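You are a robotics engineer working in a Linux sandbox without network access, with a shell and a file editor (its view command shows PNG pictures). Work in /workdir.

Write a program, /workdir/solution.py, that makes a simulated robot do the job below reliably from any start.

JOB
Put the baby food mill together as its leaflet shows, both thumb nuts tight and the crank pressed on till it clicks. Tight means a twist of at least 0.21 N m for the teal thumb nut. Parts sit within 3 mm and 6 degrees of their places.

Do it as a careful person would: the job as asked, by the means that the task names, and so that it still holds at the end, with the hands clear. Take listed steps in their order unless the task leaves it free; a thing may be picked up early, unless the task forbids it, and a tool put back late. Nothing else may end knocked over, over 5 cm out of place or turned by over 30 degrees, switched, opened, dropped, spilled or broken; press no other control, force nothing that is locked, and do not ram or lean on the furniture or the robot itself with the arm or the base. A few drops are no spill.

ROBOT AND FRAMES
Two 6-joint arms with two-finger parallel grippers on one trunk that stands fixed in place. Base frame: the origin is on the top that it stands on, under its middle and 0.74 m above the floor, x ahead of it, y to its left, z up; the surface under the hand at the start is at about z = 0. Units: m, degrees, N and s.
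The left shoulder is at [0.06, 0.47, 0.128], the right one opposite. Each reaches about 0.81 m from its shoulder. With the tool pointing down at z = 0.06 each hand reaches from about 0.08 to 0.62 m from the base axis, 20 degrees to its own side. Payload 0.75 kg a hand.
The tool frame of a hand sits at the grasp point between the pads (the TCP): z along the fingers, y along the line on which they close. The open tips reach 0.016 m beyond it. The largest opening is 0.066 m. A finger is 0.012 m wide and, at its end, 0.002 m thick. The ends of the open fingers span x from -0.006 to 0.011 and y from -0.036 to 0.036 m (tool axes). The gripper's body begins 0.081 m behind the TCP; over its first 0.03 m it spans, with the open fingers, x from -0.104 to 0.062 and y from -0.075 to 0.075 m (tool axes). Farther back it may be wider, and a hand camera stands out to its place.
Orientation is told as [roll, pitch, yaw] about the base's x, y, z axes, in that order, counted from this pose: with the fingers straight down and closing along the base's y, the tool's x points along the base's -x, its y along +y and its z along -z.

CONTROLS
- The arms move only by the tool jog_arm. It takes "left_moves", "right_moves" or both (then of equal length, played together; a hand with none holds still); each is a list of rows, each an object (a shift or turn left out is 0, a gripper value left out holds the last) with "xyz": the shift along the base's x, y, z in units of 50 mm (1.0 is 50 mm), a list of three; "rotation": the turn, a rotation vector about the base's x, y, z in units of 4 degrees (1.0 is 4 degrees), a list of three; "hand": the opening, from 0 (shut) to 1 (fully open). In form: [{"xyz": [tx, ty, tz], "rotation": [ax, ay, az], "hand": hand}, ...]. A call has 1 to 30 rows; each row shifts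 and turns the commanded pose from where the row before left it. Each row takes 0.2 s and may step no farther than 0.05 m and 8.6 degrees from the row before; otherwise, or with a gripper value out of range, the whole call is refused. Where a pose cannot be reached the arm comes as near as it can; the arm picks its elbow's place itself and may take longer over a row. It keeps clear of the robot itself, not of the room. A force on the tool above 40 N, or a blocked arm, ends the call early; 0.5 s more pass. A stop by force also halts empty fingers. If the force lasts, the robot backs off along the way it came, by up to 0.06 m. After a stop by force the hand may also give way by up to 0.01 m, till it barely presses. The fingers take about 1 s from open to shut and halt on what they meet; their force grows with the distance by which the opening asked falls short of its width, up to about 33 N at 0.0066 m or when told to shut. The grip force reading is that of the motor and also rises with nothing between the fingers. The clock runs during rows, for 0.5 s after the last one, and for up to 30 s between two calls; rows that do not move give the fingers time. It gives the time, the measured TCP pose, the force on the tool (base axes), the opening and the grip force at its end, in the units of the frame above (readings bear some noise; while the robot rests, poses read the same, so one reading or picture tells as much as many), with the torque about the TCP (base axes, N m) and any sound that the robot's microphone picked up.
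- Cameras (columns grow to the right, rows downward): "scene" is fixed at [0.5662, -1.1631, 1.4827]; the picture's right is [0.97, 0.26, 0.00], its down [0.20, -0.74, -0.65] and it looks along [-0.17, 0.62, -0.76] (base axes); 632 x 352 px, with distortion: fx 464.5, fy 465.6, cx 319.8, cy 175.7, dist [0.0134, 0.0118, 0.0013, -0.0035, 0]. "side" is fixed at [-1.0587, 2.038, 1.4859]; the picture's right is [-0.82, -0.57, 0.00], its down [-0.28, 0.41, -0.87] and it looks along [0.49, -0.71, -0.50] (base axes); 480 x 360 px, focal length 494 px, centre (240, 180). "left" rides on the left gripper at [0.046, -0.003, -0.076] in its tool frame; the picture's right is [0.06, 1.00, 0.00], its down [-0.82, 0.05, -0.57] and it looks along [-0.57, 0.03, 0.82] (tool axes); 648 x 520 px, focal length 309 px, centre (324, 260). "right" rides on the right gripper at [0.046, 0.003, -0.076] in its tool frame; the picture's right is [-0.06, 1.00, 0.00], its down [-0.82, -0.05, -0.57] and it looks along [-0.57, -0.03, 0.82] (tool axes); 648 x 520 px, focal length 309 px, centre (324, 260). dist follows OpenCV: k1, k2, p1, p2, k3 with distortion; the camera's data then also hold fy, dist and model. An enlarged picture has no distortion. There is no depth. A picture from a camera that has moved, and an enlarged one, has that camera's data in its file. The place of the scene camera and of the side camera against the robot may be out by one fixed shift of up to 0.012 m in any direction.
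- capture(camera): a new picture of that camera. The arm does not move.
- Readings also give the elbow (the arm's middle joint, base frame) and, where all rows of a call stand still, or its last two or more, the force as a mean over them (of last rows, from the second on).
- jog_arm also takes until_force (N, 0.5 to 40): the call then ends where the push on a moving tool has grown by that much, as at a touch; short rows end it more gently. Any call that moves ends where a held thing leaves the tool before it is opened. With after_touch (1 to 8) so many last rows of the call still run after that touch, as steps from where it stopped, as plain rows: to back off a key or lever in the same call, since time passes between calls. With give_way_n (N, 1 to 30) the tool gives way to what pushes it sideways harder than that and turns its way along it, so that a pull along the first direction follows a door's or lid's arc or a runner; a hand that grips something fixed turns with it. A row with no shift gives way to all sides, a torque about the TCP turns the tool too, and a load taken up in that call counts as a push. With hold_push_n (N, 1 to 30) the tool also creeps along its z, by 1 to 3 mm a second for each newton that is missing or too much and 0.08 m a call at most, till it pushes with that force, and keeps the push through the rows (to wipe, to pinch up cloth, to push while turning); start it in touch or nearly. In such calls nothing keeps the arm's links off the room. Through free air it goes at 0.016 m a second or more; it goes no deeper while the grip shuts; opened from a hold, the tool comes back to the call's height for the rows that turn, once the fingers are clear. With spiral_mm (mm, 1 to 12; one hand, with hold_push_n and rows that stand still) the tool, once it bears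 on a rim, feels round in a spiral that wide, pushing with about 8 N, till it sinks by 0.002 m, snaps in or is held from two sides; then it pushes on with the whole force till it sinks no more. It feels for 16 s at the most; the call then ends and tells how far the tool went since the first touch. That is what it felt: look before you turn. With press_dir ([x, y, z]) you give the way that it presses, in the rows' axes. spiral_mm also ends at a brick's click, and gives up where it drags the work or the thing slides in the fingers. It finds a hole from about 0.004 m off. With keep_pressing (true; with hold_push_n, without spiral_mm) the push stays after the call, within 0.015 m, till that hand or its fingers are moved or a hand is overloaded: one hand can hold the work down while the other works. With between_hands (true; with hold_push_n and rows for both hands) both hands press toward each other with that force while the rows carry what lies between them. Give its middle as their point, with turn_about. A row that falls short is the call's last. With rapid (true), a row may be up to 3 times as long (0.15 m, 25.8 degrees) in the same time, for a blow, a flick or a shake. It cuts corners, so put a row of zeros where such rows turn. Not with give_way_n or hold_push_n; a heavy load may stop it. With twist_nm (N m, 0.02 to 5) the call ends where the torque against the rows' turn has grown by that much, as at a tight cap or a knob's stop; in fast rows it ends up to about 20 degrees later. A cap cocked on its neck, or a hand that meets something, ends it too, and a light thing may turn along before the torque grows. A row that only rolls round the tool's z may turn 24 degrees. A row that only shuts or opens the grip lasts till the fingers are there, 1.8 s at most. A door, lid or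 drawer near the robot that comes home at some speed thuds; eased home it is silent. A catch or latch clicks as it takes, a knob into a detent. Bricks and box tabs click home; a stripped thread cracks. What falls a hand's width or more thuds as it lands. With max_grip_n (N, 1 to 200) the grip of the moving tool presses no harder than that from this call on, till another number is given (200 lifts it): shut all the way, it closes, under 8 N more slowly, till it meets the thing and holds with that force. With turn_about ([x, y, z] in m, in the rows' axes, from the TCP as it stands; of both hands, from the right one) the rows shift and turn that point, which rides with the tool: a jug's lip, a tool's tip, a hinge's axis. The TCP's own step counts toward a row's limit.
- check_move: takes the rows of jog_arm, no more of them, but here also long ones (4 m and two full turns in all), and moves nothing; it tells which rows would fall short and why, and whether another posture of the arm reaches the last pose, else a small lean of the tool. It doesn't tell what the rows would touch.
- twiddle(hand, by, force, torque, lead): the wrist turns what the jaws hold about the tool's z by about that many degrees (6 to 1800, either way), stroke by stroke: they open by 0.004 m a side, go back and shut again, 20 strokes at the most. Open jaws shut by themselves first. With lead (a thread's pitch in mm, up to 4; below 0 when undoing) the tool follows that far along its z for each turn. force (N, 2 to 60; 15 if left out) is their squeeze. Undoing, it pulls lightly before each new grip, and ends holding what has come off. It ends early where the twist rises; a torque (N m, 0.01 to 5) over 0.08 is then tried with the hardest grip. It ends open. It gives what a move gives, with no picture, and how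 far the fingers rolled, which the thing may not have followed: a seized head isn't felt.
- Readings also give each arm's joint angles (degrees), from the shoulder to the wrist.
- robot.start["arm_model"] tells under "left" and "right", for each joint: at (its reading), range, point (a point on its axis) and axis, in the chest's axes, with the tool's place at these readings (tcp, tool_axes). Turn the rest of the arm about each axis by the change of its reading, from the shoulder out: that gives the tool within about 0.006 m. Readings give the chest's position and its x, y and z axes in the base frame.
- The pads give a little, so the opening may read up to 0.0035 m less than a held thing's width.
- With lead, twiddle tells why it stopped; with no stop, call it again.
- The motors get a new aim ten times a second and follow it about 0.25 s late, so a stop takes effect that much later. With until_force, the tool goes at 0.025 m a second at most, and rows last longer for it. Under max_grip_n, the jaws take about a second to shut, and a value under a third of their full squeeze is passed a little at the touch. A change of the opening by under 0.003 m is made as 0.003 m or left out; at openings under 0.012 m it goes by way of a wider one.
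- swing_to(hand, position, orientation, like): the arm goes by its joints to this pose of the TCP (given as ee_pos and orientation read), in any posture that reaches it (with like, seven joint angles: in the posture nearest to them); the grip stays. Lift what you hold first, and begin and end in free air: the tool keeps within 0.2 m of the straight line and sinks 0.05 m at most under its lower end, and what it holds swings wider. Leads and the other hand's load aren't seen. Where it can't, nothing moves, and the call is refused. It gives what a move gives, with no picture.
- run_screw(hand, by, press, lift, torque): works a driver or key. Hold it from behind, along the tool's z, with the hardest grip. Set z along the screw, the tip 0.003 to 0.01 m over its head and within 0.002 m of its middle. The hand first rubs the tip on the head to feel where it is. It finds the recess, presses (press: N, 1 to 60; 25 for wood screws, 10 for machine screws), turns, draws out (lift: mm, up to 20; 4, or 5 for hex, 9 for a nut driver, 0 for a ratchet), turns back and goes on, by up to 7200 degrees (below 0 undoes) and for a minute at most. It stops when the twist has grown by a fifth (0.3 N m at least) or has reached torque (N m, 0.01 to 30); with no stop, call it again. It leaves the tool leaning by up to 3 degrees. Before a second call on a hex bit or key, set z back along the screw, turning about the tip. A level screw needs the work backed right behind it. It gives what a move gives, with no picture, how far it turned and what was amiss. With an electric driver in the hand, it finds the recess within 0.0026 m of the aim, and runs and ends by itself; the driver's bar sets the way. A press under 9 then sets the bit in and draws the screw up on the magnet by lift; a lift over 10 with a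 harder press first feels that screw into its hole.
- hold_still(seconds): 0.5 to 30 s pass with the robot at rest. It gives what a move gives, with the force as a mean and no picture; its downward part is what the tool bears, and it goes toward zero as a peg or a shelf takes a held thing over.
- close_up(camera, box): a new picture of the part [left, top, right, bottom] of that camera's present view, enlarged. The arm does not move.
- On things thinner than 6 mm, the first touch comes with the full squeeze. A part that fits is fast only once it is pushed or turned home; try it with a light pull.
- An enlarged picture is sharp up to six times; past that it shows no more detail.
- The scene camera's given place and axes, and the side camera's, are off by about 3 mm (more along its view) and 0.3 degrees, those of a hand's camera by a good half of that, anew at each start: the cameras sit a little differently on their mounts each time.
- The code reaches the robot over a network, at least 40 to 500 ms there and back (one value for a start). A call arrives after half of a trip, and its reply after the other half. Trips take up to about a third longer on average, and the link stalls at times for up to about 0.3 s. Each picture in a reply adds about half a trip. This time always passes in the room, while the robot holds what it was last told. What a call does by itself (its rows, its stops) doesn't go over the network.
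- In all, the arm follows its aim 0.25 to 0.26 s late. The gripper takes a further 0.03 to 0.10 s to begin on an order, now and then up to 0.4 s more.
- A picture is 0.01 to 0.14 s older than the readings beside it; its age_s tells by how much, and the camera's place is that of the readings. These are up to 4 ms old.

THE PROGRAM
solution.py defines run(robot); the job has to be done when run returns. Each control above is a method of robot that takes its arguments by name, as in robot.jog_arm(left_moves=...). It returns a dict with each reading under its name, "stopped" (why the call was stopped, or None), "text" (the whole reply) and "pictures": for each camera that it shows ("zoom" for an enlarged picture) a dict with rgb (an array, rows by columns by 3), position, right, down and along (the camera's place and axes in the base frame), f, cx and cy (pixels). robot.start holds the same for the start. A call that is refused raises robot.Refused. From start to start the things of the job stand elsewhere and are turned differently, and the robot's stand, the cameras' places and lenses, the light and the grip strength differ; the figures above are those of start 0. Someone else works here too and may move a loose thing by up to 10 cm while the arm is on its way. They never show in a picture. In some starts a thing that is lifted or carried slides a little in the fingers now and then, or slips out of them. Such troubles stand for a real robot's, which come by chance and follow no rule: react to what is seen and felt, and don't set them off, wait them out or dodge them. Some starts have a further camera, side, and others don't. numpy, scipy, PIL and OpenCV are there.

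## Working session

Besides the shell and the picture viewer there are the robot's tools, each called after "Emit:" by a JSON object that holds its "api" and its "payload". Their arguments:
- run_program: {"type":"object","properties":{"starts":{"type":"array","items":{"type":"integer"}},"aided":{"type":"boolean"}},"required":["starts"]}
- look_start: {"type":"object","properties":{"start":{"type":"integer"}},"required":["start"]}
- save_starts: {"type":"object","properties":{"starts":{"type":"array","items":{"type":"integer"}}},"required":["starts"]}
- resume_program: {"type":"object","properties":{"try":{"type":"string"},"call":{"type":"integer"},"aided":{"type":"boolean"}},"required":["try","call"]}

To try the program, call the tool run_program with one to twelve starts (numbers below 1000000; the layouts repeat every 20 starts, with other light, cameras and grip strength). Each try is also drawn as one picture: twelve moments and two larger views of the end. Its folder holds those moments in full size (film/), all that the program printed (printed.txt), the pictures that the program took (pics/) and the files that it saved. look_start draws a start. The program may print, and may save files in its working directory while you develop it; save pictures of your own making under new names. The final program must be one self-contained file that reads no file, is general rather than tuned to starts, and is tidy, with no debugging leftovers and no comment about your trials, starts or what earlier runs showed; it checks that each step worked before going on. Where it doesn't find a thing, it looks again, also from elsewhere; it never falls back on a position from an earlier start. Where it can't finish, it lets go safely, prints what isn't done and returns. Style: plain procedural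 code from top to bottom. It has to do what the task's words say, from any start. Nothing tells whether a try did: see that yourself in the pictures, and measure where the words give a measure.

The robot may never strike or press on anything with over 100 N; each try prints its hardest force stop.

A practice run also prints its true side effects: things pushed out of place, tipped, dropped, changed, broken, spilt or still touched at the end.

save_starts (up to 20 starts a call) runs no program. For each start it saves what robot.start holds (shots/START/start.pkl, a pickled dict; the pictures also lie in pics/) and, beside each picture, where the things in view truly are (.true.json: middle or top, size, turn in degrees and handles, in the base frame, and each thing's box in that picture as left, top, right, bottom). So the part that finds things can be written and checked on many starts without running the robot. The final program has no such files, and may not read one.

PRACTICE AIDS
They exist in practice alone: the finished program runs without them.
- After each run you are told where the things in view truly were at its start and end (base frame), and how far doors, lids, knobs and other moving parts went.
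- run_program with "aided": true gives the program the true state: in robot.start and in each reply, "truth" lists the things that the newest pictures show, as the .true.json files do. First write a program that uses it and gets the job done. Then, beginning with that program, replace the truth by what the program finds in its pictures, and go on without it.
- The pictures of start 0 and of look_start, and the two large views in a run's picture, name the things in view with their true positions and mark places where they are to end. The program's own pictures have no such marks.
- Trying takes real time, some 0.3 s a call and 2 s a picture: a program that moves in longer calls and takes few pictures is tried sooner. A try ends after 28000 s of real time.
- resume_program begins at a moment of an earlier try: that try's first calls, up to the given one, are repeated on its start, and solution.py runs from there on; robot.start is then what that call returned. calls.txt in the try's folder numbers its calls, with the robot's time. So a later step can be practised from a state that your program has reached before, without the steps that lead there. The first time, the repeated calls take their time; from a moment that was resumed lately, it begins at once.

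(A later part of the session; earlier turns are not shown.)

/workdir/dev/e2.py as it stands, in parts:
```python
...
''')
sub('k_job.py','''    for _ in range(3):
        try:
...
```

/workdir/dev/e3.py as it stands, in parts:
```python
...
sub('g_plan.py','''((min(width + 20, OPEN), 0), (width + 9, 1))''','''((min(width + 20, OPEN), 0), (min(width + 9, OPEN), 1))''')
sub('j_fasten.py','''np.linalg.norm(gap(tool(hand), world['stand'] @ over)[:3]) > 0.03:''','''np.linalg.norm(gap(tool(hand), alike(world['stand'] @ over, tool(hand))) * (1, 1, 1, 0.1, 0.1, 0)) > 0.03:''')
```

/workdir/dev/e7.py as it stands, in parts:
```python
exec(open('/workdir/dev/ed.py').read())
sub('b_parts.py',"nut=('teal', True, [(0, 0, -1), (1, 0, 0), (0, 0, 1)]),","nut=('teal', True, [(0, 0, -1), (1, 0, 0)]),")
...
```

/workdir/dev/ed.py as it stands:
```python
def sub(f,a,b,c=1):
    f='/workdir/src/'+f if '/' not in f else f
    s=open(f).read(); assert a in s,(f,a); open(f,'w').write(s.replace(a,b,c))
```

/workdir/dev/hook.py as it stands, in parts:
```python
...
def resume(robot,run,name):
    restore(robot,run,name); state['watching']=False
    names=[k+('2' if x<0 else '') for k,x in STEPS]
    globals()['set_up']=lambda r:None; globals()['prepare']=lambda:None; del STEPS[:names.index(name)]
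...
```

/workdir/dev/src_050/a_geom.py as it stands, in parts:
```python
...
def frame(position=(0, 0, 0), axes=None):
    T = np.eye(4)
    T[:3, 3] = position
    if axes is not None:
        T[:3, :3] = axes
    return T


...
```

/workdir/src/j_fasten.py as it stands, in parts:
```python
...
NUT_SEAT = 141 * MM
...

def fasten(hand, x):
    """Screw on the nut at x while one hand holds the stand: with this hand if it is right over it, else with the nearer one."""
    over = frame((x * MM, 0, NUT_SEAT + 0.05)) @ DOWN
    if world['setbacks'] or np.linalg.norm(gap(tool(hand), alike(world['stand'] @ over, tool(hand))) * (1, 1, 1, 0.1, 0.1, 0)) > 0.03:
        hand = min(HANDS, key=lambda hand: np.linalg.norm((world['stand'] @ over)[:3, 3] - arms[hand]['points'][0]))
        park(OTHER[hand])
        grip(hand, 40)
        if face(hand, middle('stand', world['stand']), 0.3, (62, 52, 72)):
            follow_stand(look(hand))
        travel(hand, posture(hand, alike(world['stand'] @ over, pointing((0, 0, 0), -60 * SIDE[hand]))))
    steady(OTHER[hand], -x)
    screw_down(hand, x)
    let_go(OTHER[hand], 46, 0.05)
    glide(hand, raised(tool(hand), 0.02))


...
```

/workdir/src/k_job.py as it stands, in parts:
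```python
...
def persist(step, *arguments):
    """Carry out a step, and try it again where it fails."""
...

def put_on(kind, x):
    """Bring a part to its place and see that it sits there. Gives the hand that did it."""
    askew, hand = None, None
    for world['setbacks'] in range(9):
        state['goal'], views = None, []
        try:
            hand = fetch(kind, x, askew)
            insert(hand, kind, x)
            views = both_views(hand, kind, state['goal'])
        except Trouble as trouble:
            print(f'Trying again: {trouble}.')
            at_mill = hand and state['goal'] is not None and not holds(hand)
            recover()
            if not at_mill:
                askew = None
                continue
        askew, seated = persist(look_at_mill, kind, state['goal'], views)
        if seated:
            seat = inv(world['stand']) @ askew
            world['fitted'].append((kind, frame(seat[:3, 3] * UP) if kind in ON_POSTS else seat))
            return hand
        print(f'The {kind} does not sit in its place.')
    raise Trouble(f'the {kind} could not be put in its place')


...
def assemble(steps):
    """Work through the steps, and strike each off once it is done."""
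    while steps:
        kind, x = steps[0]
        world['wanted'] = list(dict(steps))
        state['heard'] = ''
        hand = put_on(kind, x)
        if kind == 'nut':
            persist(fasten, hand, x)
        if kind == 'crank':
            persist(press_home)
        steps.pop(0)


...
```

Emit:
{"api": "run_program", "payload": {"starts": [110,111,112,113,114,115,116,117,118,119]}}

```text
start 110: the program ran to its end; ended at 1100 s after 653 calls; force stops 0; side effects: none; picture: runs/064_start110/film.png
truly, at the start (base frame, m): food mill stand middle [0.245, 0.02, 0.077], turned -90.0 degrees; green catch cup middle [0.22, 0.22, 0.028], turned -90.0 degrees; orange mill hopper middle [0.335, 0.275, 0.033], turned -90.0 degrees; sieve disc middle [0.355, -0.18, 0.013], turned -90.0 degrees; yellow mill paddle middle [0.426, -0.344, 0.007], turned -31.0 degrees; green spacer sleeve middle [0.36, -0.25, 0.016], turned 38.0 degrees; cream mill bridge middle [0.21, -0.235, 0.01], turned -90.0 degrees; teal thumb nut middle [0.28, -0.383, 0.008], turned -171.0 degrees; teal thumb nut middle [0.28, -0.295, 0.012], turned -90.0 degrees; red mill crank middle [0.229, 0.435, 0.01], turned -163.0 degrees; food mill leaflet middle [0.533, 0.149, 0.133], turned -90.0 degrees; paddle tray middle [0.285, -0.235, 0.01], turned -90.0 degrees; hopper tray middle [0.285, 0.275, 0.01], turned -90.0 degrees
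truly, at the end (base frame, m): food mill stand middle [0.243, 0.019, 0.077], turned -91.0 degrees; green catch cup middle [0.244, 0.018, 0.042], turned -91.0 degrees; orange mill hopper middle [0.243, 0.019, 0.1], turned -91.0 degrees; sieve disc middle [0.244, 0.019, 0.087], turned -40.0 degrees; yellow mill paddle middle [0.244, 0.019, 0.121], turned -91.0 degrees; green spacer sleeve middle [0.244, 0.019, 0.115], turned 66.0 degrees; cream mill bridge middle [0.244, 0.02, 0.135], turned -91.0 degrees; teal thumb nut middle [0.244, 0.091, 0.149], turned -166.0 degrees; teal thumb nut middle [0.242, -0.053, 0.149], turned 34.0 degrees; red mill crank middle [0.255, 0.009, 0.167], turned -44.0 degrees; hopper tray middle [0.285, 0.275, 0.01], turned -90.0 degrees; paddle tray middle [0.285, -0.235, 0.01], turned -90.0 degrees; food mill leaflet middle [0.533, 0.149, 0.133], turned -90.0 degrees
Trying again: the hopper is not where it was.
The mill is put together.

start 111: the program ran to its end; ended at 1015 s after 586 calls; force stops 0; side effects: none; picture: runs/064_start111/film.png
truly, at the start (base frame, m): food mill stand middle [0.295, 0.02, 0.077], turned -90.0 degrees; green catch cup middle [0.27, 0.22, 0.028], turned -90.0 degrees; orange mill hopper middle [0.385, 0.275, 0.033], turned -90.0 degrees; sieve disc middle [0.405, -0.18, 0.013], turned -90.0 degrees; yellow mill paddle middle [0.343, -0.385, 0.038], turned 16.0 degrees; green spacer sleeve middle [0.445, -0.262, 0.016], turned -113.0 degrees; cream mill bridge middle [0.26, -0.235, 0.01], turned -90.0 degrees; teal thumb nut middle [0.33, -0.235, 0.012], turned -90.0 degrees; teal thumb nut middle [0.097, -0.241, 0.008], turned -92.0 degrees; red mill crank middle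 [0.272, 0.434, 0.01], turned 20.0 degrees; paddle tray middle [0.335, -0.235, 0.01], turned -90.0 degrees; hopper tray middle [0.335, 0.275, 0.01], turned -90.0 degrees; food mill leaflet middle [0.592, 0.145, 0.133], turned -87.0 degrees
truly, at the end (base frame, m): food mill stand middle [0.295, 0.02, 0.077], turned -89.0 degrees; orange mill hopper middle [0.295, 0.02, 0.1], turned -89.0 degrees; sieve disc middle [0.294, 0.02, 0.087], turned -66.0 degrees; yellow mill paddle middle [0.295, 0.02, 0.121], turned 92.0 degrees; green spacer sleeve middle [0.295, 0.02, 0.115], turned -70.0 degrees; cream mill bridge middle [0.295, 0.02, 0.135], turned -89.0 degrees; teal thumb nut middle [0.296, -0.052, 0.149], turned -124.0 degrees; teal thumb nut middle [0.294, 0.092, 0.149], turned -154.0 degrees; red mill crank middle [0.309, 0.013, 0.167], turned -27.0 degrees; hopper tray middle [0.335, 0.275, 0.01], turned -90.0 degrees; paddle tray middle [0.335, -0.235, 0.01], turned -90.0 degrees; food mill leaflet middle [0.592, 0.145, 0.133], turned -87.0 degrees
The mill is put together.

start 112: the program ran to its end; ended at 964 s after 597 calls; force stops 0; side effects: none; picture: runs/064_start112/film.png
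truly, at the start (base frame, m): food mill stand middle [0.295, 0.07, 0.077], turned -90.0 degrees; green catch cup middle [0.294, 0.474, 0.024], turned -10.0 degrees; orange mill hopper middle [0.385, 0.325, 0.033], turned -90.0 degrees; sieve disc middle [0.405, -0.13, 0.013], turned -90.0 degrees; yellow mill paddle middle [0.472, -0.249, 0.036], turned 7.0 degrees; green spacer sleeve middle [0.432, -0.337, 0.012], turned 152.0 degrees; cream mill bridge middle [0.26, -0.185, 0.01], turned -90.0 degrees; teal thumb nut middle [0.155, -0.175, 0.008], turned -122.0 degrees; teal thumb nut middle [0.295, -0.337, 0.008], turned -112.0 degrees; red mill crank middle [0.249, 0.386, 0.014], turned 49.0 degrees; paddle tray middle [0.335, -0.185, 0.01], turned -90.0 degrees; food mill leaflet middle [0.594, 0.187, 0.133], turned -92.0 degrees; hopper tray middle [0.335, 0.325, 0.01], turned -90.0 degrees
truly, at the end (base frame, m): food mill stand middle [0.294, 0.066, 0.077], turned -93.0 degrees; green catch cup middle [0.293, 0.065, 0.042], turned -57.0 degrees; orange mill hopper middle [0.294, 0.065, 0.1], turned -93.0 degrees; sieve disc middle [0.293, 0.064, 0.087], turned -96.0 degrees; yellow mill paddle middle [0.294, 0.064, 0.121], turned -17.0 degrees; green spacer sleeve middle [0.294, 0.064, 0.116], turned -168.0 degrees; cream mill bridge middle [0.294, 0.065, 0.135], turned -93.0 degrees; teal thumb nut middle [0.29, -0.006, 0.149], turned -58.0 degrees; teal thumb nut middle [0.297, 0.137, 0.149], turned -101.0 degrees; red mill crank middle [0.307, 0.056, 0.167], turned -30.0 degrees; hopper tray middle [0.335, 0.325, 0.01], turned -90.0 degrees; paddle tray middle [0.335, -0.185, 0.01], turned -90.0 degrees; food mill leaflet middle [0.594, 0.187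, 0.133], turned -92.0 degrees
The mill is put together.

start 113: the program ran to its end; ended at 955 s after 602 calls; force stops 0; side effects: none; picture: runs/064_start113/film.png
truly, at the start (base frame, m): food mill stand middle [0.245, 0.02, 0.077], turned -90.0 degrees; green catch cup middle [0.225, 0.24, 0.028], turned -90.0 degrees; orange mill hopper middle [0.34, 0.295, 0.033], turned -90.0 degrees; sieve disc middle [0.355, -0.18, 0.013], turned -90.0 degrees; yellow mill paddle middle [0.385, -0.282, 0.042], turned 130.0 degrees; green spacer sleeve middle [0.292, -0.224, 0.016], turned 120.0 degrees; cream mill bridge middle [0.064, -0.233, 0.006], turned 76.0 degrees; teal thumb nut middle [0.242, -0.383, 0.008], turned -105.0 degrees; teal thumb nut middle [0.198, -0.251, 0.012], turned -134.0 degrees; red mill crank middle [0.225, 0.349, 0.027], turned -90.0 degrees; paddle tray middle [0.285, -0.235, 0.01], turned -90.0 degrees; food mill leaflet middle [0.534, 0.128, 0.133], turned -90.0 degrees; hopper tray middle [0.29, 0.295, 0.01], turned -90.0 degrees
truly, at the end (base frame, m): food mill stand middle [0.244, 0.02, 0.077], turned -90.0 degrees; green catch cup middle [0.245, 0.019, 0.042], turned -93.0 degrees; orange mill hopper middle [0.245, 0.02, 0.1], turned -91.0 degrees; sieve disc middle [0.245, 0.02, 0.087], turned -82.0 degrees; yellow mill paddle middle [0.245, 0.02, 0.121], turned 82.0 degrees; green spacer sleeve middle [0.245, 0.02, 0.115], turned 141.0 degrees; cream mill bridge middle [0.245, 0.02, 0.135], turned 90.0 degrees; teal thumb nut middle [0.245, 0.092, 0.149], turned 126.0 degrees; teal thumb nut middle [0.244, -0.052, 0.149], turned -162.0 degrees; red mill crank middle [0.245, 0.004, 0.167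], turned -90.0 degrees; hopper tray middle [0.29, 0.295, 0.01], turned -90.0 degrees; paddle tray middle [0.285, -0.235, 0.01], turned -90.0 degrees; food mill leaflet middle [0.534, 0.128, 0.133], turned -90.0 degrees
Trying again: the right hand was stopped on its way.
The sieve does not sit in its place.
The mill is put together.

start 114: the program ran to its end; ended at 952 s after 617 calls; force stops 0; side effects: none; picture: runs/064_start114/film.png
truly, at the start (base frame, m): food mill stand middle [0.295, 0.07, 0.077], turned -90.0 degrees; green catch cup middle [0.27, 0.27, 0.028], turned -90.0 degrees; orange mill hopper middle [0.385, 0.325, 0.033], turned -90.0 degrees; sieve disc middle [0.405, -0.13, 0.013], turned -90.0 degrees; yellow mill paddle middle [0.357, -0.31, 0.038], turned 166.0 degrees; green spacer sleeve middle [0.418, -0.204, 0.016], turned 70.0 degrees; cream mill bridge middle [0.26, -0.185, 0.01], turned -90.0 degrees; teal thumb nut middle [0.093, -0.186, 0.008], turned -118.0 degrees; teal thumb nut middle [0.33, -0.245, 0.012], turned -90.0 degrees; red mill crank middle [0.283, 0.353, 0.014], turned 59.0 degrees; paddle tray middle [0.335, -0.185, 0.01], turned -90.0 degrees; food mill leaflet middle [0.598, 0.193, 0.133], turned -91.0 degrees; hopper tray middle [0.335, 0.325, 0.01], turned -90.0 degrees
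truly, at the end (base frame, m): food mill stand middle [0.294, 0.071, 0.077], turned -90.0 degrees; green catch cup middle [0.293, 0.07, 0.042], turned -90.0 degrees; orange mill hopper middle [0.294, 0.072, 0.1], turned -90.0 degrees; sieve disc middle [0.295, 0.071, 0.087], turned -96.0 degrees; yellow mill paddle middle [0.294, 0.071, 0.121], turned 93.0 degrees; green spacer sleeve middle [0.295, 0.072, 0.115], turned 101.0 degrees; cream mill bridge middle [0.294, 0.072, 0.135], turned -90.0 degrees; teal thumb nut middle [0.294, 0.143, 0.149], turned -114.0 degrees; teal thumb nut middle [0.294, -0.001, 0.149], turned -14.0 degrees; red mill crank middle [0.308, 0.079, 0.167], turned 30.0 degrees; hopper tray middle [0.335, 0.325, 0.01], turned -90.0 degrees; paddle tray middle [0.335, -0.185, 0.01], turned -90.0 degrees; food mill leaflet middle [0.598, 0.193, 0.133], turned -91.0 degrees
Trying again: the hopper is not where it was.
The mill is put together.

start 115: the program ran to its end; ended at 1008 s after 576 calls; force stops 0; side effects: none; picture: runs/064_start115/film.png
truly, at the start (base frame, m): food mill stand middle [0.245, 0.02, 0.077], turned -90.0 degrees; green catch cup middle [0.22, 0.22, 0.028], turned -90.0 degrees; orange mill hopper middle [0.364, 0.272, 0.033], turned -84.0 degrees; sieve disc middle [0.317, -0.384, 0.009], turned 75.0 degrees; yellow mill paddle middle [0.353, -0.182, 0.042], turned -8.0 degrees; green spacer sleeve middle [0.402, -0.28, 0.016], turned 117.0 degrees; cream mill bridge middle [0.21, -0.235, 0.01], turned -90.0 degrees; teal thumb nut middle [0.28, -0.235, 0.012], turned -90.0 degrees; teal thumb nut middle [0.056, -0.226, 0.008], turned -27.0 degrees; red mill crank middle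 [0.18, 0.313, 0.017], turned 152.0 degrees; paddle tray middle [0.285, -0.235, 0.01], turned -90.0 degrees; food mill leaflet middle [0.537, 0.148, 0.133], turned -89.0 degrees; hopper tray middle [0.285, 0.275, 0.01], turned -90.0 degrees
truly, at the end (base frame, m): food mill stand middle [0.244, 0.021, 0.077], turned -90.0 degrees; green catch cup middle [0.245, 0.02, 0.042], turned -90.0 degrees; orange mill hopper middle [0.245, 0.022, 0.101], turned -90.0 degrees; sieve disc middle [0.244, 0.023, 0.087], turned 105.0 degrees; yellow mill paddle middle [0.244, 0.022, 0.121], turned 91.0 degrees; green spacer sleeve middle [0.245, 0.023, 0.115], turned 146.0 degrees; cream mill bridge middle [0.245, 0.022, 0.135], turned -90.0 degrees; teal thumb nut middle [0.244, -0.051, 0.149], turned -81.0 degrees; teal thumb nut middle [0.244, 0.093, 0.149], turned -25.0 degrees; red mill crank middle [0.252, 0.008, 0.167], turned -60.0 degrees; hopper tray middle [0.285, 0.275, 0.01], turned -90.0 degrees; paddle tray middle [0.285, -0.235, 0.01], turned -90.0 degrees; food mill leaflet middle [0.537, 0.148, 0.133], turned -89.0 degrees
The mill is put together.

start 116: the program ran to its end; ended at 1094 s after 573 calls; force stops 0; side effects: none; picture: runs/064_start116/film.png
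truly, at the start (base frame, m): food mill stand middle [0.295, 0.07, 0.077], turned -90.0 degrees; green catch cup middle [0.27, 0.27, 0.028], turned -90.0 degrees; orange mill hopper middle [0.385, 0.325, 0.033], turned -90.0 degrees; sieve disc middle [0.405, -0.13, 0.013], turned -90.0 degrees; yellow mill paddle middle [0.451, -0.221, 0.042], turned 98.0 degrees; green spacer sleeve middle [0.483, -0.16, 0.012], turned -103.0 degrees; cream mill bridge middle [0.26, -0.185, 0.01], turned -90.0 degrees; teal thumb nut middle [0.317, -0.177, 0.012], turned 100.0 degrees; teal thumb nut middle [0.33, -0.245, 0.012], turned -90.0 degrees; red mill crank middle [0.218, 0.459, 0.01], turned 27.0 degrees; paddle tray middle [0.335, -0.185, 0.01], turned -90.0 degrees; food mill leaflet middle [0.598, 0.197, 0.133], turned -94.0 degrees; hopper tray middle [0.335, 0.325, 0.01], turned -90.0 degrees
truly, at the end (base frame, m): food mill stand middle [0.293, 0.07, 0.077], turned -91.0 degrees; green catch cup middle [0.294, 0.07, 0.042], turned -90.0 degrees; orange mill hopper middle [0.294, 0.07, 0.1], turned -91.0 degrees; sieve disc middle [0.294, 0.072, 0.087], turned -110.0 degrees; yellow mill paddle middle [0.294, 0.071, 0.121], turned 91.0 degrees; green spacer sleeve middle [0.294, 0.072, 0.115], turned -29.0 degrees; cream mill bridge middle [0.294, 0.07, 0.135], turned -91.0 degrees; teal thumb nut middle [0.293, -0.002, 0.149], turned -16.0 degrees; teal thumb nut middle [0.294, 0.142, 0.149], turned -53.0 degrees; red mill crank middle [0.305, 0.06, 0.167], turned -45.0 degrees; hopper tray middle [0.335, 0.325, 0.01], turned -90.0 degrees; paddle tray middle [0.335, -0.185, 0.01], turned -90.0 degrees; food mill leaflet middle [0.598, 0.197, 0.133],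 turned -94.0 degrees
Trying again: the hopper is not where it was.
The mill is put together.

start 117: the program ran to its end; ended at 1088 s after 538 calls; force stops 0; side effects: none; picture: runs/064_start117/film.png
truly, at the start (base frame, m): food mill stand middle [0.295, 0.07, 0.077], turned -90.0 degrees; green catch cup middle [0.27, 0.27, 0.028], turned -90.0 degrees; orange mill hopper middle [0.385, 0.325, 0.033], turned -90.0 degrees; sieve disc middle [0.429, -0.16, 0.013], turned 76.0 degrees; yellow mill paddle middle [0.497, -0.353, 0.007], turned 32.0 degrees; green spacer sleeve middle [0.386, -0.224, 0.016], turned -92.0 degrees; cream mill bridge middle [0.294, -0.276, 0.01], turned 176.0 degrees; teal thumb nut middle [0.33, -0.185, 0.012], turned -90.0 degrees; teal thumb nut middle [0.307, -0.332, 0.008], turned -63.0 degrees; red mill crank middle [0.27, 0.379, 0.027], turned -90.0 degrees; food mill leaflet middle [0.578, 0.217, 0.133], turned -90.0 degrees; paddle tray middle [0.335, -0.185, 0.01], turned -90.0 degrees; hopper tray middle [0.335, 0.325, 0.01], turned -90.0 degrees
truly, at the end (base frame, m): food mill stand middle [0.293, 0.07, 0.077], turned -90.0 degrees; green catch cup middle [0.294, 0.069, 0.042], turned -90.0 degrees; orange mill hopper middle [0.293, 0.07, 0.101], turned -90.0 degrees; sieve disc middle [0.293, 0.071, 0.087], turned 89.0 degrees; yellow mill paddle middle [0.293, 0.071, 0.121], turned 90.0 degrees; green spacer sleeve middle [0.293, 0.071, 0.115], turned 45.0 degrees; cream mill bridge middle [0.294, 0.071, 0.135], turned -90.0 degrees; teal thumb nut middle [0.293, -0.002, 0.149], turned -138.0 degrees; teal thumb nut middle [0.293, 0.142, 0.149], turned -28.0 degrees;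 red mill crank middle [0.293, 0.055, 0.167], turned -89.0 degrees; hopper tray middle [0.335, 0.325, 0.01], turned -90.0 degrees; paddle tray middle [0.335, -0.185, 0.01], turned -90.0 degrees; food mill leaflet middle [0.578, 0.217, 0.133], turned -90.0 degrees
The mill is put together.

start 118: the program ran to its end; ended at 1001 s after 615 calls; force stops 0; side effects: none; picture: runs/064_start118/film.png
truly, at the start (base frame, m): food mill stand middle [0.245, 0.02, 0.077], turned -90.0 degrees; green catch cup middle [0.22, 0.22, 0.028], turned -90.0 degrees; orange mill hopper middle [0.335, 0.275, 0.033], turned -90.0 degrees; sieve disc middle [0.394, -0.389, 0.009], turned -19.0 degrees; yellow mill paddle middle [0.4, -0.297, 0.042], turned 66.0 degrees; green spacer sleeve middle [0.289, -0.312, 0.016], turned 104.0 degrees; cream mill bridge middle [0.21, -0.235, 0.01], turned -90.0 degrees; teal thumb nut middle [0.276, -0.388, 0.008], turned 9.0 degrees; teal thumb nut middle [0.101, -0.252, 0.008], turned 25.0 degrees; red mill crank middle [0.212, 0.312, 0.014], turned 158.0 degrees; food mill leaflet middle [0.55, 0.207, 0.133], turned -93.0 degrees; paddle tray middle [0.285, -0.235, 0.01], turned -90.0 degrees; hopper tray middle [0.285, 0.275, 0.01], turned -90.0 degrees; pizza box middle [0.245, 0.152, -0.168], turned -180.0 degrees; pizza box lid middle [0.245, -0.074, -0.168], turned to 0.0 degrees (shut 90.0, open 0.0)
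truly, at the end (base frame, m): food mill stand middle [0.242, 0.018, 0.077], turned -90.0 degrees; green catch cup middle [0.243, 0.017, 0.042], turned -90.0 degrees; orange mill hopper middle [0.242, 0.018, 0.1], turned -90.0 degrees; sieve disc middle [0.242, 0.018, 0.087], turned 33.0 degrees; yellow mill paddle middle [0.242, 0.018, 0.121], turned 89.0 degrees; green spacer sleeve middle [0.242, 0.017, 0.115], turned 145.0 degrees; cream mill bridge middle [0.242, 0.019, 0.135], turned -90.0 degrees; teal thumb nut middle [0.242, 0.09, 0.149], turned -96.0 degrees; teal thumb nut middle [0.242, -0.054, 0.149], turned -3.0 degrees; red mill crank middle [0.234, 0.005, 0.167], turned -124.0 degrees; hopper tray middle [0.285, 0.274, 0.01], turned -90.0 degrees; paddle tray middle [0.285, -0.235, 0.01], turned -90.0 degrees; food mill leaflet middle [0.55, 0.207, 0.133], turned -93.0 degrees; cake tray middle [0.245, -0.325, -0.164], turned -90.0 degrees; pizza box inner wall middle [0.245, 0.322, -0.168], turned to 0.0 degrees (shut 90.0, open 0.0); pizza box front wall middle [0.245, 0.268, -0.168], turned to -0.0 degrees (shut 90.0, open 0.0)
truly, parts that move: pizza box lid turns from 90 (shut) to 0 (open) degrees: 0 at the start, 0 to 0 on the way, 0 at the end; pizza box inner wall turns from 90 (shut) to 0 (open) degrees: 0 at the start, 0 to 0 on the way, 0 at the end; pizza box front wall turns from 90 (shut) to 0 (open) degrees: -0 at the start, -0 to -0 on the way, -0 at the end; pizza box right side turns from 90 (shut) to 0 (open) degrees: 0 at the start, 0 to 0 on the way, 0 at the end
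Trying again: the hopper is not where it was.
Trying again: the left hand was stopped on its way.
The hopper does not sit in its place.
The mill is put together.

start 119: the program ran to its end; ended at 514 s after 351 calls; force stops 0; side effects: none; picture: runs/064_start119/film.png
truly, at the start (base frame, m): food mill stand middle [0.295, 0.07, 0.077], turned -90.0 degrees; green catch cup middle [0.27, 0.27, 0.028], turned -90.0 degrees; orange mill hopper middle [0.385, 0.325, 0.033], turned -90.0 degrees; sieve disc middle [0.405, -0.13, 0.013], turned -90.0 degrees; yellow mill paddle middle [0.391, -0.263, 0.042], turned 162.0 degrees; green spacer sleeve middle [0.383, -0.334, 0.012], turned 140.0 degrees; cream mill bridge middle [0.26, -0.185, 0.01], turned -90.0 degrees; teal thumb nut middle [0.33, -0.185, 0.012], turned -90.0 degrees; teal thumb nut middle [0.332, -0.335, 0.008], turned -99.0 degrees; red mill crank middle [0.295, 0.476, 0.01], turned -4.0 degrees; paddle tray middle [0.335, -0.185, 0.01], turned -90.0 degrees; food mill leaflet middle [0.594, 0.204, 0.133], turned -86.0 degrees; hopper tray middle [0.335, 0.325, 0.01], turned -90.0 degrees
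truly, at the end (base frame, m): food mill stand middle [0.295, 0.07, 0.077], turned -90.0 degrees; green catch cup middle [0.296, 0.07, 0.042], turned -90.0 degrees; orange mill hopper middle [0.295, 0.071, 0.101], turned -90.0 degrees; sieve disc middle [0.295, 0.072, 0.088], turned -95.0 degrees; yellow mill paddle middle [0.295, 0.072, 0.121], turned -91.0 degrees; green spacer sleeve middle [0.295, 0.072, 0.116], turned 52.0 degrees; cream mill bridge middle [0.295, 0.071, 0.135], turned -90.0 degrees; teal thumb nut middle [0.295, -0.263, 0.012], turned -86.0 degrees; teal thumb nut middle [0.295, -0.001, 0.156], turned -84.0 degrees; red mill crank middle [0.295, 0.476, 0.01], turned -4.0 degrees; hopper tray middle [0.335, 0.325, 0.01], turned -90.0 degrees; paddle tray middle [0.335, -0.185, 0.01], turned -90.0 degrees; food mill leaflet middle [0.594, 0.204, 0.133], turned -86.0 degrees
Trying again: the nut is not where it was.
Trying again: the right hand finds no hold on the stand.
Trying again: the right hand finds no hold on the stand.
Trying again: the right hand finds no hold on the stand.
Trying again: the right hand finds no hold on the stand.
Giving up: the right hand finds no hold on the stand. Not done: nut, nut, crank.
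```

```bash
cd /workdir; python - <<'E'
exec(open('/workdir/dev/ed.py').read())
sub('j_fasten.py','''def fasten(hand, x):
    """Screw on the nut at x while one hand holds the stand: with this hand if it is right over it, else with the nearer one."""
    over = frame((x * MM, 0, NUT_SEAT + 0.05)) @ DOWN
''','''def fasten(x):
    """Screw on the nut that lies on the post at x, with the hand on that side, while the other hand holds the stand."""
    hand = 'left' if x * world['stand'][1, 0] > 0 else 'right'
    over = frame((x * MM, 0, NUT_SEAT + 0.05)) @ DOWN
''')
sub('j_fasten.py','''        hand = min(HANDS, key=lambda hand: np.linalg.norm((world['stand'] @ over)[:3, 3] - arms[hand]['points'][0]))
''','')
sub('k_job.py','''        hand = put_on(kind, x)
        if kind == 'nut':
            persist(fasten, hand, x)''','''        put_on(kind, x)
        if kind == 'nut':
            persist(fasten, x)''')
sub('k_job.py','''see that it sits there. Gives the hand that did it."""''','''see that it sits there."""''')
sub('k_job.py','''else seat))
            return hand
''','''else seat))
            return
''')
E
W=130 dev/brief.sh 064 | cut -c1-200 | grep -v "MARK\|is put together" | head -70; grep "MARK nut" runs/064_start119/log.txt
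```

```text
== 064_start110
cup:0.99 [c85 v36] PRINT Trying again: the hopper is not where it was.
hopper:0.87 [c162 v68] sight_at_mill sieve 2 0.5 share 0.21 [0.7 0.2 78.7 -1.1 0 134.1] True
[c165 v69] plan_for paddle DETOUR ('right', 13.3, 'w', 8, 17, 'tilt', 55, [0.4, 2.8, 32.0])
[c221 v89] sight_at_mill paddle 2 0.49 share 0.26 [-0.5 0.4 82.1 0.2 -0.2 -0.4] True
sleeve:0.63 bridge:0.86 nut:0.96 tight nut:0.85 tight [c592 v173] plan_for crank DETOUR ('left', 9.3, 'w', 23, 43, 'tilt', 90, [0.
[c611 v178] plan_for crank direct ('left', 11.0, 'w', 16, 36, 'tilt', 55, [36.2, -1.2, 34.1])
crank:0.88 [c651 v192] jog_arm heard: snap

== 064_start111
cup:0.97 hopper:0.91 [c154 v64] sight_at_mill sieve 2 0.6 share 0.6 [-1.2 0.9 78.2 -1.2 0.1 105.7] True
[c196 v82] sight_at_mill paddle 2 0.45 share 0.3 [-1.2 1 82.3 0.2 0.3 1.1] True
sleeve:0.67 bridge:0.86 nut:0.95 tight nut:0.92 tight [c543 v168] plan_for crank direct ('left', 9.9, 'w', 16, 36, 'tilt', 55, [36
crank:0.98 [c584 v182] jog_arm heard: snap

== 064_start112
cup:0.95 hopper:0.95 [c154 v64] sight_at_mill sieve 2 0.57 share 0.57 [1.2 0.5 78.3 1.1 1.3 90.5] True
paddle:0.7 sleeve:0.71 bridge:0.94 nut:0.97 tight nut:0.94 tight [c549 v168] plan_for crank direct ('left', 17.3, 'w', 16, 25, 'ti
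crank:0.8 [c595 v186] jog_arm heard: snap

== 064_start113
cup:0.98 hopper:0.87 [c131 v52] jog_arm stopped in row 7 (right hand): the held thing left the tool; the commanded pose is now the
[c132 v52] PRINT Trying again: the right hand was stopped on its way.
[c139 v54] sight_at_mill sieve 1 0 share 0.02 [0 0 79 0 0 0] True
[c143 v56] sight_at_mill sieve 1 0.04 share 0.06 [2.4 0.9 81.2 0.6 -1.6 0.2] False
[c147 v58] sight_at_mill sieve 1 0 share 0.0 [0 0 79 0 0 0] True
[c147 v58] PRINT The sieve does not sit in its place.
[c185 v75] sight_at_mill sieve 2 0.49 share 0.49 [0 -0.5 79.1 -0.6 -0.6 90.2] True
[c227 v91] sight_at_mill paddle 2 0.53 share 0.38 [0 -0.2 82.4 0.3 -0.3 174.1] True
sleeve:0.63 bridge:0.87 nut:0.95 tight nut:0.88 tight crank:0.93 [c600 v189] jog_arm heard: snap

== 064_start114
cup:0.97 [c87 v36] PRINT Trying again: the hopper is not where it was.
hopper:0.92 [c127 v51] plan_for sieve direct ('right', 8.1, 'w', 14, 34, 'tilt', 16, [0.2, 0.4, 10.6])
sieve:0.7 paddle:0.67 [c235 v94] sight_at_mill sleeve 2 0.59 share 0.59 [-1.8 1.4 103.5 0.3 -0.6 121.5] True
bridge:0.89 nut:0.74 tight nut:0.85 tight [c568 v168] plan_for crank direct ('left', 8.2, 'w', 16, 36, 'tilt', 45, [36.2, -2.5, 32
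crank:0.72 [c615 v184] jog_arm heard: snap

== 064_start115
cup:0.97 hopper:0.89 [c159 v66] sight_at_mill sieve 2 0.51 share 0.4 [-1.3 0.8 77.9 -1.5 -1.2 119.1] True
[c194 v80] sight_at_mill paddle 2 0.48 share 0.29 [-1.4 0.7 82.3 0.5 0.7 -0.2] True
sleeve:0.65 bridge:0.77 nut:0.86 tight nut:0.79 tight [c531 v164] plan_for crank direct ('left', 10.8, 'w', 16, 36, 'tilt', 65, [3
crank:0.87 [c574 v178] jog_arm heard: snap

== 064_start116
cup:0.96 [c84 v36] PRINT Trying again: the hopper is not where it was.
hopper:0.94 [c161 v66] sight_at_mill sieve 2 0.58 share 0.58 [-0.7 0.4 78.6 -1 -0.3 75.4] True
paddle:0.65 [c236 v96] sight_at_mill sleeve 2 0.59 share 0.59 [-1.9 0.6 103.6 -0.4 -0.2 165.4] True
bridge:0.87 nut:0.89 tight nut:0.76 tight [c532 v166] plan_for crank direct ('left', 16.0, 'w', 16, 25, 'tilt', 80, [36.4, -3.4, 3
crank:0.91 [c571 v180] jog_arm heard: snap

== 064_start117
cup:0.99 hopper:0.91 sieve:0.64 [c154 v65] plan_for paddle direct ('right', 13.2, 'w', 8, 28, 'tilt', 55, [-0.2, 1.2, 44.1])
paddle:0.7 sleeve:0.63 bridge:0.9 nut:0.75 tight nut:0.98 tight crank:0.89 [c536 v174] jog_arm heard: snap

== 064_start118
cup:0.95 [c87 v37] PRINT Trying again: the hopper is not where it was.
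[c101 v41] jog_arm stopped in row 6 (left hand): the held thing left the tool; the commanded pose is now the measured one
[c102 v41] PRINT Trying again: the left hand was stopped on its way.
[c108 v43] sight_at_mill hopper 1 0 share 0.04 [0 0 72 0 0 0] True
[c112 v45] sight_at_mill hopper 1 0 share 0.11 [0 0 72 0 0 0] True
[c116 v47] sight_at_mill hopper 1 0 share 0.08 [0 0 72 0 0 0] True
[c116 v47] PRINT The hopper does not sit in its place.
hopper:0.95 [c189 v78] sight_at_mill sieve 2 0.47 share 0.12 [0 0.3 78.3 -0.3 1.1 135.2] True
[c221 v92] sight_at_mill paddle 2 0.48 share 0.22 [-0.5 0.6 82 0.3 0.2 0.3] True
sleeve:0.67 bridge:0.86 nut:0.99 tight nut:0.75 tight [c555 v176] plan_for crank DETOUR ('left', 17.8, 'w', 23, 32, 'tilt', 90, [2
[c573 v181] plan_for crank direct ('right', 9.7, 'w', 16, 36, 'tilt', 65, [36.3, -3.2, 33.5])
crank:0.92 [c613 v195] jog_arm heard: snap

== 064_start119
[c288 v114 t78] MARK nut
```

View /workdir/runs/064_start111/film.png

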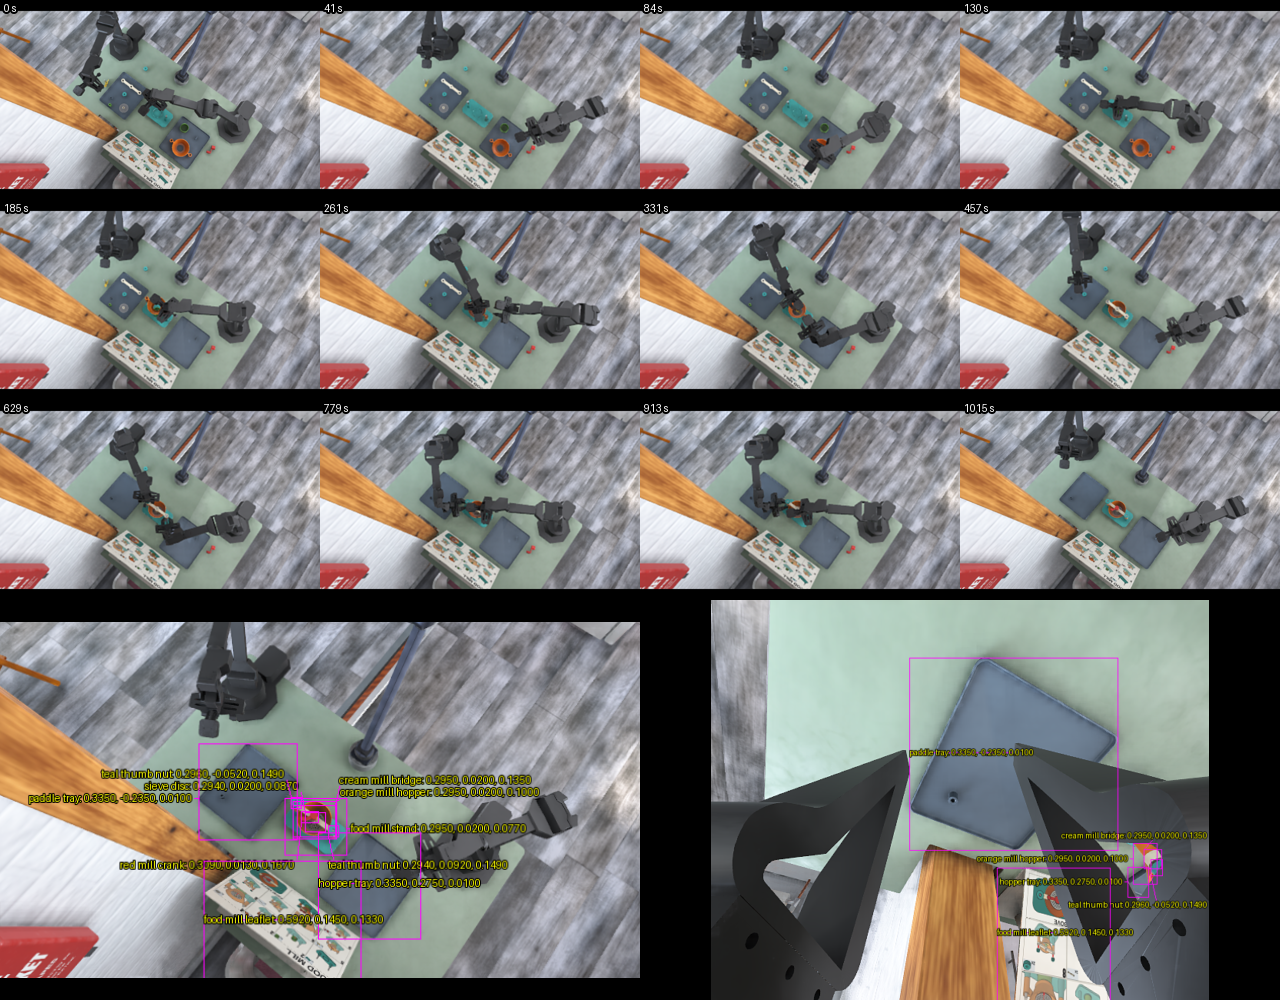

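```bash
cd /workdir; grep -E "plan_for nut" runs/064_start119/log.txt | cut -c1-90; cat > solution.py <<'E'
exec(open('/workdir/dev/hook.py').read()); _r=run
def run(robot):
    resume(robot,'064_start119','nut'); _r(robot)
E
```

```text
[c291 v115 t79] plan_for nut direct ('right', 4.6, 'w', 29, 49, 'tilt', 0, [-1.8, -1.8, 5.
[c301 v120 t81] plan_for nut direct ('right', 4.7, 'w', 29, 49, 'tilt', 0, [-1.8, -1.8, 5.
```

Emit:
{"api": "resume_program", "payload": {"try": "064_start119", "call": 288}}

```text
start 119: the program ran to its end; ended at 968 s after 350 calls; force stops 0; side effects: none; picture: runs/065_start119/film.png
truly, at the start (base frame, m): food mill stand middle [0.295, 0.07, 0.077], turned -90.0 degrees; green catch cup middle [0.27, 0.27, 0.028], turned -90.0 degrees; orange mill hopper middle [0.385, 0.325, 0.033], turned -90.0 degrees; sieve disc middle [0.405, -0.13, 0.013], turned -90.0 degrees; yellow mill paddle middle [0.391, -0.263, 0.042], turned 162.0 degrees; green spacer sleeve middle [0.383, -0.334, 0.012], turned 140.0 degrees; cream mill bridge middle [0.26, -0.185, 0.01], turned -90.0 degrees; teal thumb nut middle [0.33, -0.185, 0.012], turned -90.0 degrees; teal thumb nut middle [0.332, -0.335, 0.008], turned -99.0 degrees; red mill crank middle [0.295, 0.476, 0.01], turned -4.0 degrees; paddle tray middle [0.335, -0.185, 0.01], turned -90.0 degrees; food mill leaflet middle [0.594, 0.204, 0.133], turned -86.0 degrees; hopper tray middle [0.335, 0.325, 0.01], turned -90.0 degrees
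truly, at the end (base frame, m): food mill stand middle [0.292, 0.071, 0.077], turned -93.0 degrees; green catch cup middle [0.292, 0.071, 0.042], turned -94.0 degrees; orange mill hopper middle [0.292, 0.072, 0.101], turned -94.0 degrees; sieve disc middle [0.292, 0.073, 0.087], turned -99.0 degrees; yellow mill paddle middle [0.292, 0.072, 0.121], turned -95.0 degrees; green spacer sleeve middle [0.292, 0.073, 0.115], turned 48.0 degrees; cream mill bridge middle [0.292, 0.072, 0.135], turned -94.0 degrees; teal thumb nut middle [0.296, 0.143, 0.149], turned 176.0 degrees; teal thumb nut middle [0.287, -0.001, 0.149], turned -106.0 degrees; red mill crank middle [0.303, 0.061, 0.167], turned -46.0 degrees; hopper tray middle [0.335, 0.325, 0.01], turned -90.0 degrees; paddle tray middle [0.335, -0.185, 0.01], turned -90.0 degrees; food mill leaflet middle [0.594, 0.204, 0.133], turned -86.0 degrees
Trying again: the nut is not where it was.
Trying again: the fingers do not get round the nut.
The mill is put together.
```

```bash
cd /workdir; ls; cat dev/build.sh; wc -l src/*.py; ls runs | tail -5
```

```text
dev
pics
runs
shots
solution.py
src
start0
#!/bin/bash
cd /workdir; cat src/*.py > solution.py; python -m py_compile solution.py && wc -l solution.py; rm -rf __pycache__
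  152 src/a_geom.py
  106 src/b_parts.py
  208 src/c_vision.py
  183 src/d_arm.py
  284 src/e_room.py
  144 src/f_survey.py
  185 src/g_plan.py
  221 src/h_pick.py
  178 src/i_fit.py
  143 src/j_fasten.py
  119 src/k_job.py
 1923 total
064_start116
064_start117
064_start118
064_start119
065_start119
```

```bash
cd /workdir; cat runs/065_start119/log.txt | tail -80 | cut -c1-220
```

```text
[c519 v58 t25] glide l [ 1.   0.5  0.4  0.1 -0.4 -0. ] F [0. 0. 0.]
[c521 v58 t25] grip l 0 -> 29.0 9.6
[c522 v58 t25] roll 300 True -150.1 0.03 [-71.6  -0.2 170.8] 0.029
[c523 v58 t25] grip l 40 -> 40.0 0.0
[c524 v59 t25] nut_height 6.9 0.9
[c526 v59 t25] glide l [ 0.4  0.2 -0.7  0.2 -0.1 -0. ] F [-2.  2. -0.]
[c528 v59 t25] grip l 0 -> 29.0 10.0
[c529 v59 t25] roll 300 True -150.4 0.01 [-72.8  -0.8 171. ] 0.0275
[c530 v59 t25] grip l 40 -> 40.5 0.0
[c531 v60 t25] nut_height 5.8 0.96
[c533 v60 t25] glide l [-0.3  1.  -0.7  0.2 -0.3 -0.1] F [ 0. -1. -0.]
[c535 v60 t25] grip l 0 -> 29.3 9.6
[c536 v60 t25] roll 300 True -150.8 -0.01 [-71.2   0.1 169.5] 0.029
[c537 v60 t25] grip l 40 -> 40.0 0.2
[c538 v61 t26] nut_height 4.9 1.0
[c540 v61 t26] glide l [ 0.4  0.5 -0.6  0.4 -0.1  0.2] F [-0. -0. -1.]
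[c542 v61 t26] grip l 0 -> 29.3 8.6
[c543 v61 t26] roll 300 True -150.0 0.02 [-73.5  -0.6 169. ] 0.0272
[c544 v61 t26] grip l 40 -> 40.300000000000004 0.1
[c545 v62 t26] register l 0.76 [-0.5  1.3 -0.3 -0.   0.  -0.9]
[c545 v62 t26] nut_height 3.9 0.99
[c547 v62 t26] glide l [-0.6  0.1  0.   0.1 -0.   0.2] F [-2.  0. -1.]
[c549 v62 t26] grip l 0 -> 29.3 9.4
[c550 v62 t26] roll 300 True -150.7 0.02 [-71.6   0.1 167.3] 0.0293
[c551 v62 t26] grip l 40 -> 40.300000000000004 0.1
[c552 v63 t26] nut_height 2.9 0.97
[c554 v63 t26] glide l [-0.8  0.6 -1.   0.4  0.1  0.4] F [0. 0. 0.]
[c556 v63 t26] grip l 0 -> 29.0 8.6
[c557 v63 t26] roll 300 True -150.8 0.03 [-73.3  -1.  167.2] 0.0272
[c558 v63 t26] grip l 40 -> 40.300000000000004 0.0
[c559 v64 t27] register l 0.75 [-0.7  0.9 -0.1  0.  -0.  -0.5]
[c559 v64 t27] nut_height 2.0 0.96
[c561 v64 t27] glide l [ 0.2  0.2 -0.6  0.2  0.1 -0. ] F [-1. -0.  0.]
[c563 v64 t27] grip l 0 -> 29.3 9.3
[c564 v64 t27] jog_arm stopped in row 14 (left hand): the torque grew by the amount asked; the commanded pose is now the measured one
[c564 v64 t27] roll 300 False -148.5 -0.04 [-71.2   0.4 165.6] 0.028
[c565 v64 t27] grip l 40 -> 40.0 0.0
[c570 v64 t27] glide l [-0.5 -0.5 -0.9 -0.  -0.3 -0.4] F [ 2. -2.  1.]
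[c572 v64 t27] grip l 0 -> 26.700000000000003 33.2
[c573 v64 t27] roll 2.5 True 39.2 0.2 [-71.4  -0.3 166.2] 0.0267
[c574 v64 t27] roll 2.5 True 37.0 0.22 [-71.4  -0.4 166.2] 0.0267
[c575 v64 t27] roll 2.5 True 34.7 0.28 [-71.4  -0.4 166.2] 0.0267
[c576 v64 t27] roll 2.5 True 32.4 0.35 [-71.4  -0.3 166.2] 0.0267
[c577 v64 t27] roll 2.5 True 30.1 0.38 [-71.5  -0.3 166.3] 0.0267
[c578 v64 t27] roll 2.5 True 27.8 0.41 [-71.5  -0.4 166.4] 0.0267
[c579 v64 t27] grip l 40 -> 39.800000000000004 0.2
[c579 v64 t27] tighten True 0.0
[c580 v64 t27] grip r 46 -> 46.0 0.1
[c581 v64 t27] glide r [-2.6 -0.6  0.3 -0.2 -0.3  0.8] F [ 1.  2. -0.]
[c582 v64 t27] glide l [-1.5 -2.8 -1.  -0.  -0.1 -0.4] F [-0. -0. -1.]
[c582 v64 t27] MARK crank
[c585 v65 t29] inspect crank True 0.84 [287. 480.   9.] up [-0.09  1.    0.  ]
[c585 v65 t36] plan_for crank direct ('left', 9.3, 'w', 16, 36, 'tilt', 55, [36.3, -2.9, 33.0])
[c586 v65 t36] grip l 36 -> 35.7 0.1
[c588 v66 t37] sharpen 0.95 [285.9 482.8   9.1] [-0.15  0.99 -0.  ]
[c589 v66 t37] glide l [ 0.5 -0.1 -2.3 -0.2  0.5 -0.4] F [-1. -0.  1.]
[c590 v67 t37] sharpen 0.92 [285.6 483.5   9. ] [-0.15  0.99  0.  ]
[c594 v67 t37] glide l [-1.1  0.  -1.5 -0.5  0.6 -0. ] F [-8. -2. 19.]
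[c595 v67 t37] grip l 0 -> 14.5 34.0
[c596 v67 t37] glide l [-0.3 -1.6 -0.  -0.2  0.1 -0.2] F [ 1. -0.  0.]
[c597 v68 t37] load 0.96 slid [-0.  -1.1 -1.  -0.1 -1.   0.2] at [-433.1  -12.3   42.    64.4   72.9   61.8]
[c600 v69 t38] load 0.98 slid [ 0.5  0.3 -1.5  0.5  0.8  0.4] at [ -1.6   2.9 178.2  -0.2  -0.5  45.6]
[c603 v71 t39] register l 0.84 [-2.5 -0.8  0.6 -0.1 -0.1  0.3]
[c604 v72 t39] load 0.98 slid [ 1.  -0.3 -2.2 -0.7  2.3  0.9] at [ -0.3   2.2 179.6  -1.9  -1.9  46.6]
[c608 v72 t39] glide l [ 0.4  1.5  0.3  0.1 -0.1  0. ] F [ 2. -1. -0.]
[c610 v74 t40] load 0.89 slid [-0.   0.7 -0.3 -0.7  1.7 -0.1] at [  1.7  -1.2 163.1  -1.9  -0.4  46.2]
[c614 v74 t40] glide l [ 0.8 -0.2  1.9 -0.4 -0.2  0.2] F [ 1. -1. -1.]
[c616 v76 t40] load 0.89 slid [ 0.4 -0.4  0.1 -0.5  0.9  0.4] at [ -0.2  -0.9 161.7  -0.8  -0.1  45.6]
[c617 v76 t40] glide l [-1.  -0.6  1.3 -0.3  0.1 -0.2] F [ 1. -0.  0.]
[c618 v76 t40] glide l [ 0.1 -0.4 -1.3 -0.1 -0.  -0.1] F [-2.  1. -1.]
[c622 v76 t40] glide l [ 0.8  0.7 -1.9 -0.1 -0.  -0.1] F [-1.  1.  1.]
[c624 v78 t41] load 0.84 slid [-0.3  0.   0.2  0.7  0.1 -0.3] at [  1.1  -1.2 147.4   0.1  -0.1  46.5]
[c625 v78 t41] grip l 25 -> 25.5 0.1
[c626 v78 t41] glide l [-2.1 -1.2  0.6 -0.2  0.2 -0.3] F [ 1. -1. -0.]
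[c628 v80 t42] sight_at_mill crank 2 0.96 share 0.96 [ -0.4   0.1 145.9  -3.5  -1.8  45.3] True
[c630 v80 t42] grip l 0 -> 0.0 22.9
[c632 v81 t42] register l 0.9 [-2.4 -1.  -0.1  0.1  0.1  0.3]
[c634 v81 t42] glide l [ 0.7 -0.4 -1.5  0.1  0.2 -0.1] F [ 0.  1. -0.]
[c636 v81 t42] jog_arm heard: snap
[c637 v81 t42] PRINT The mill is put together.
```

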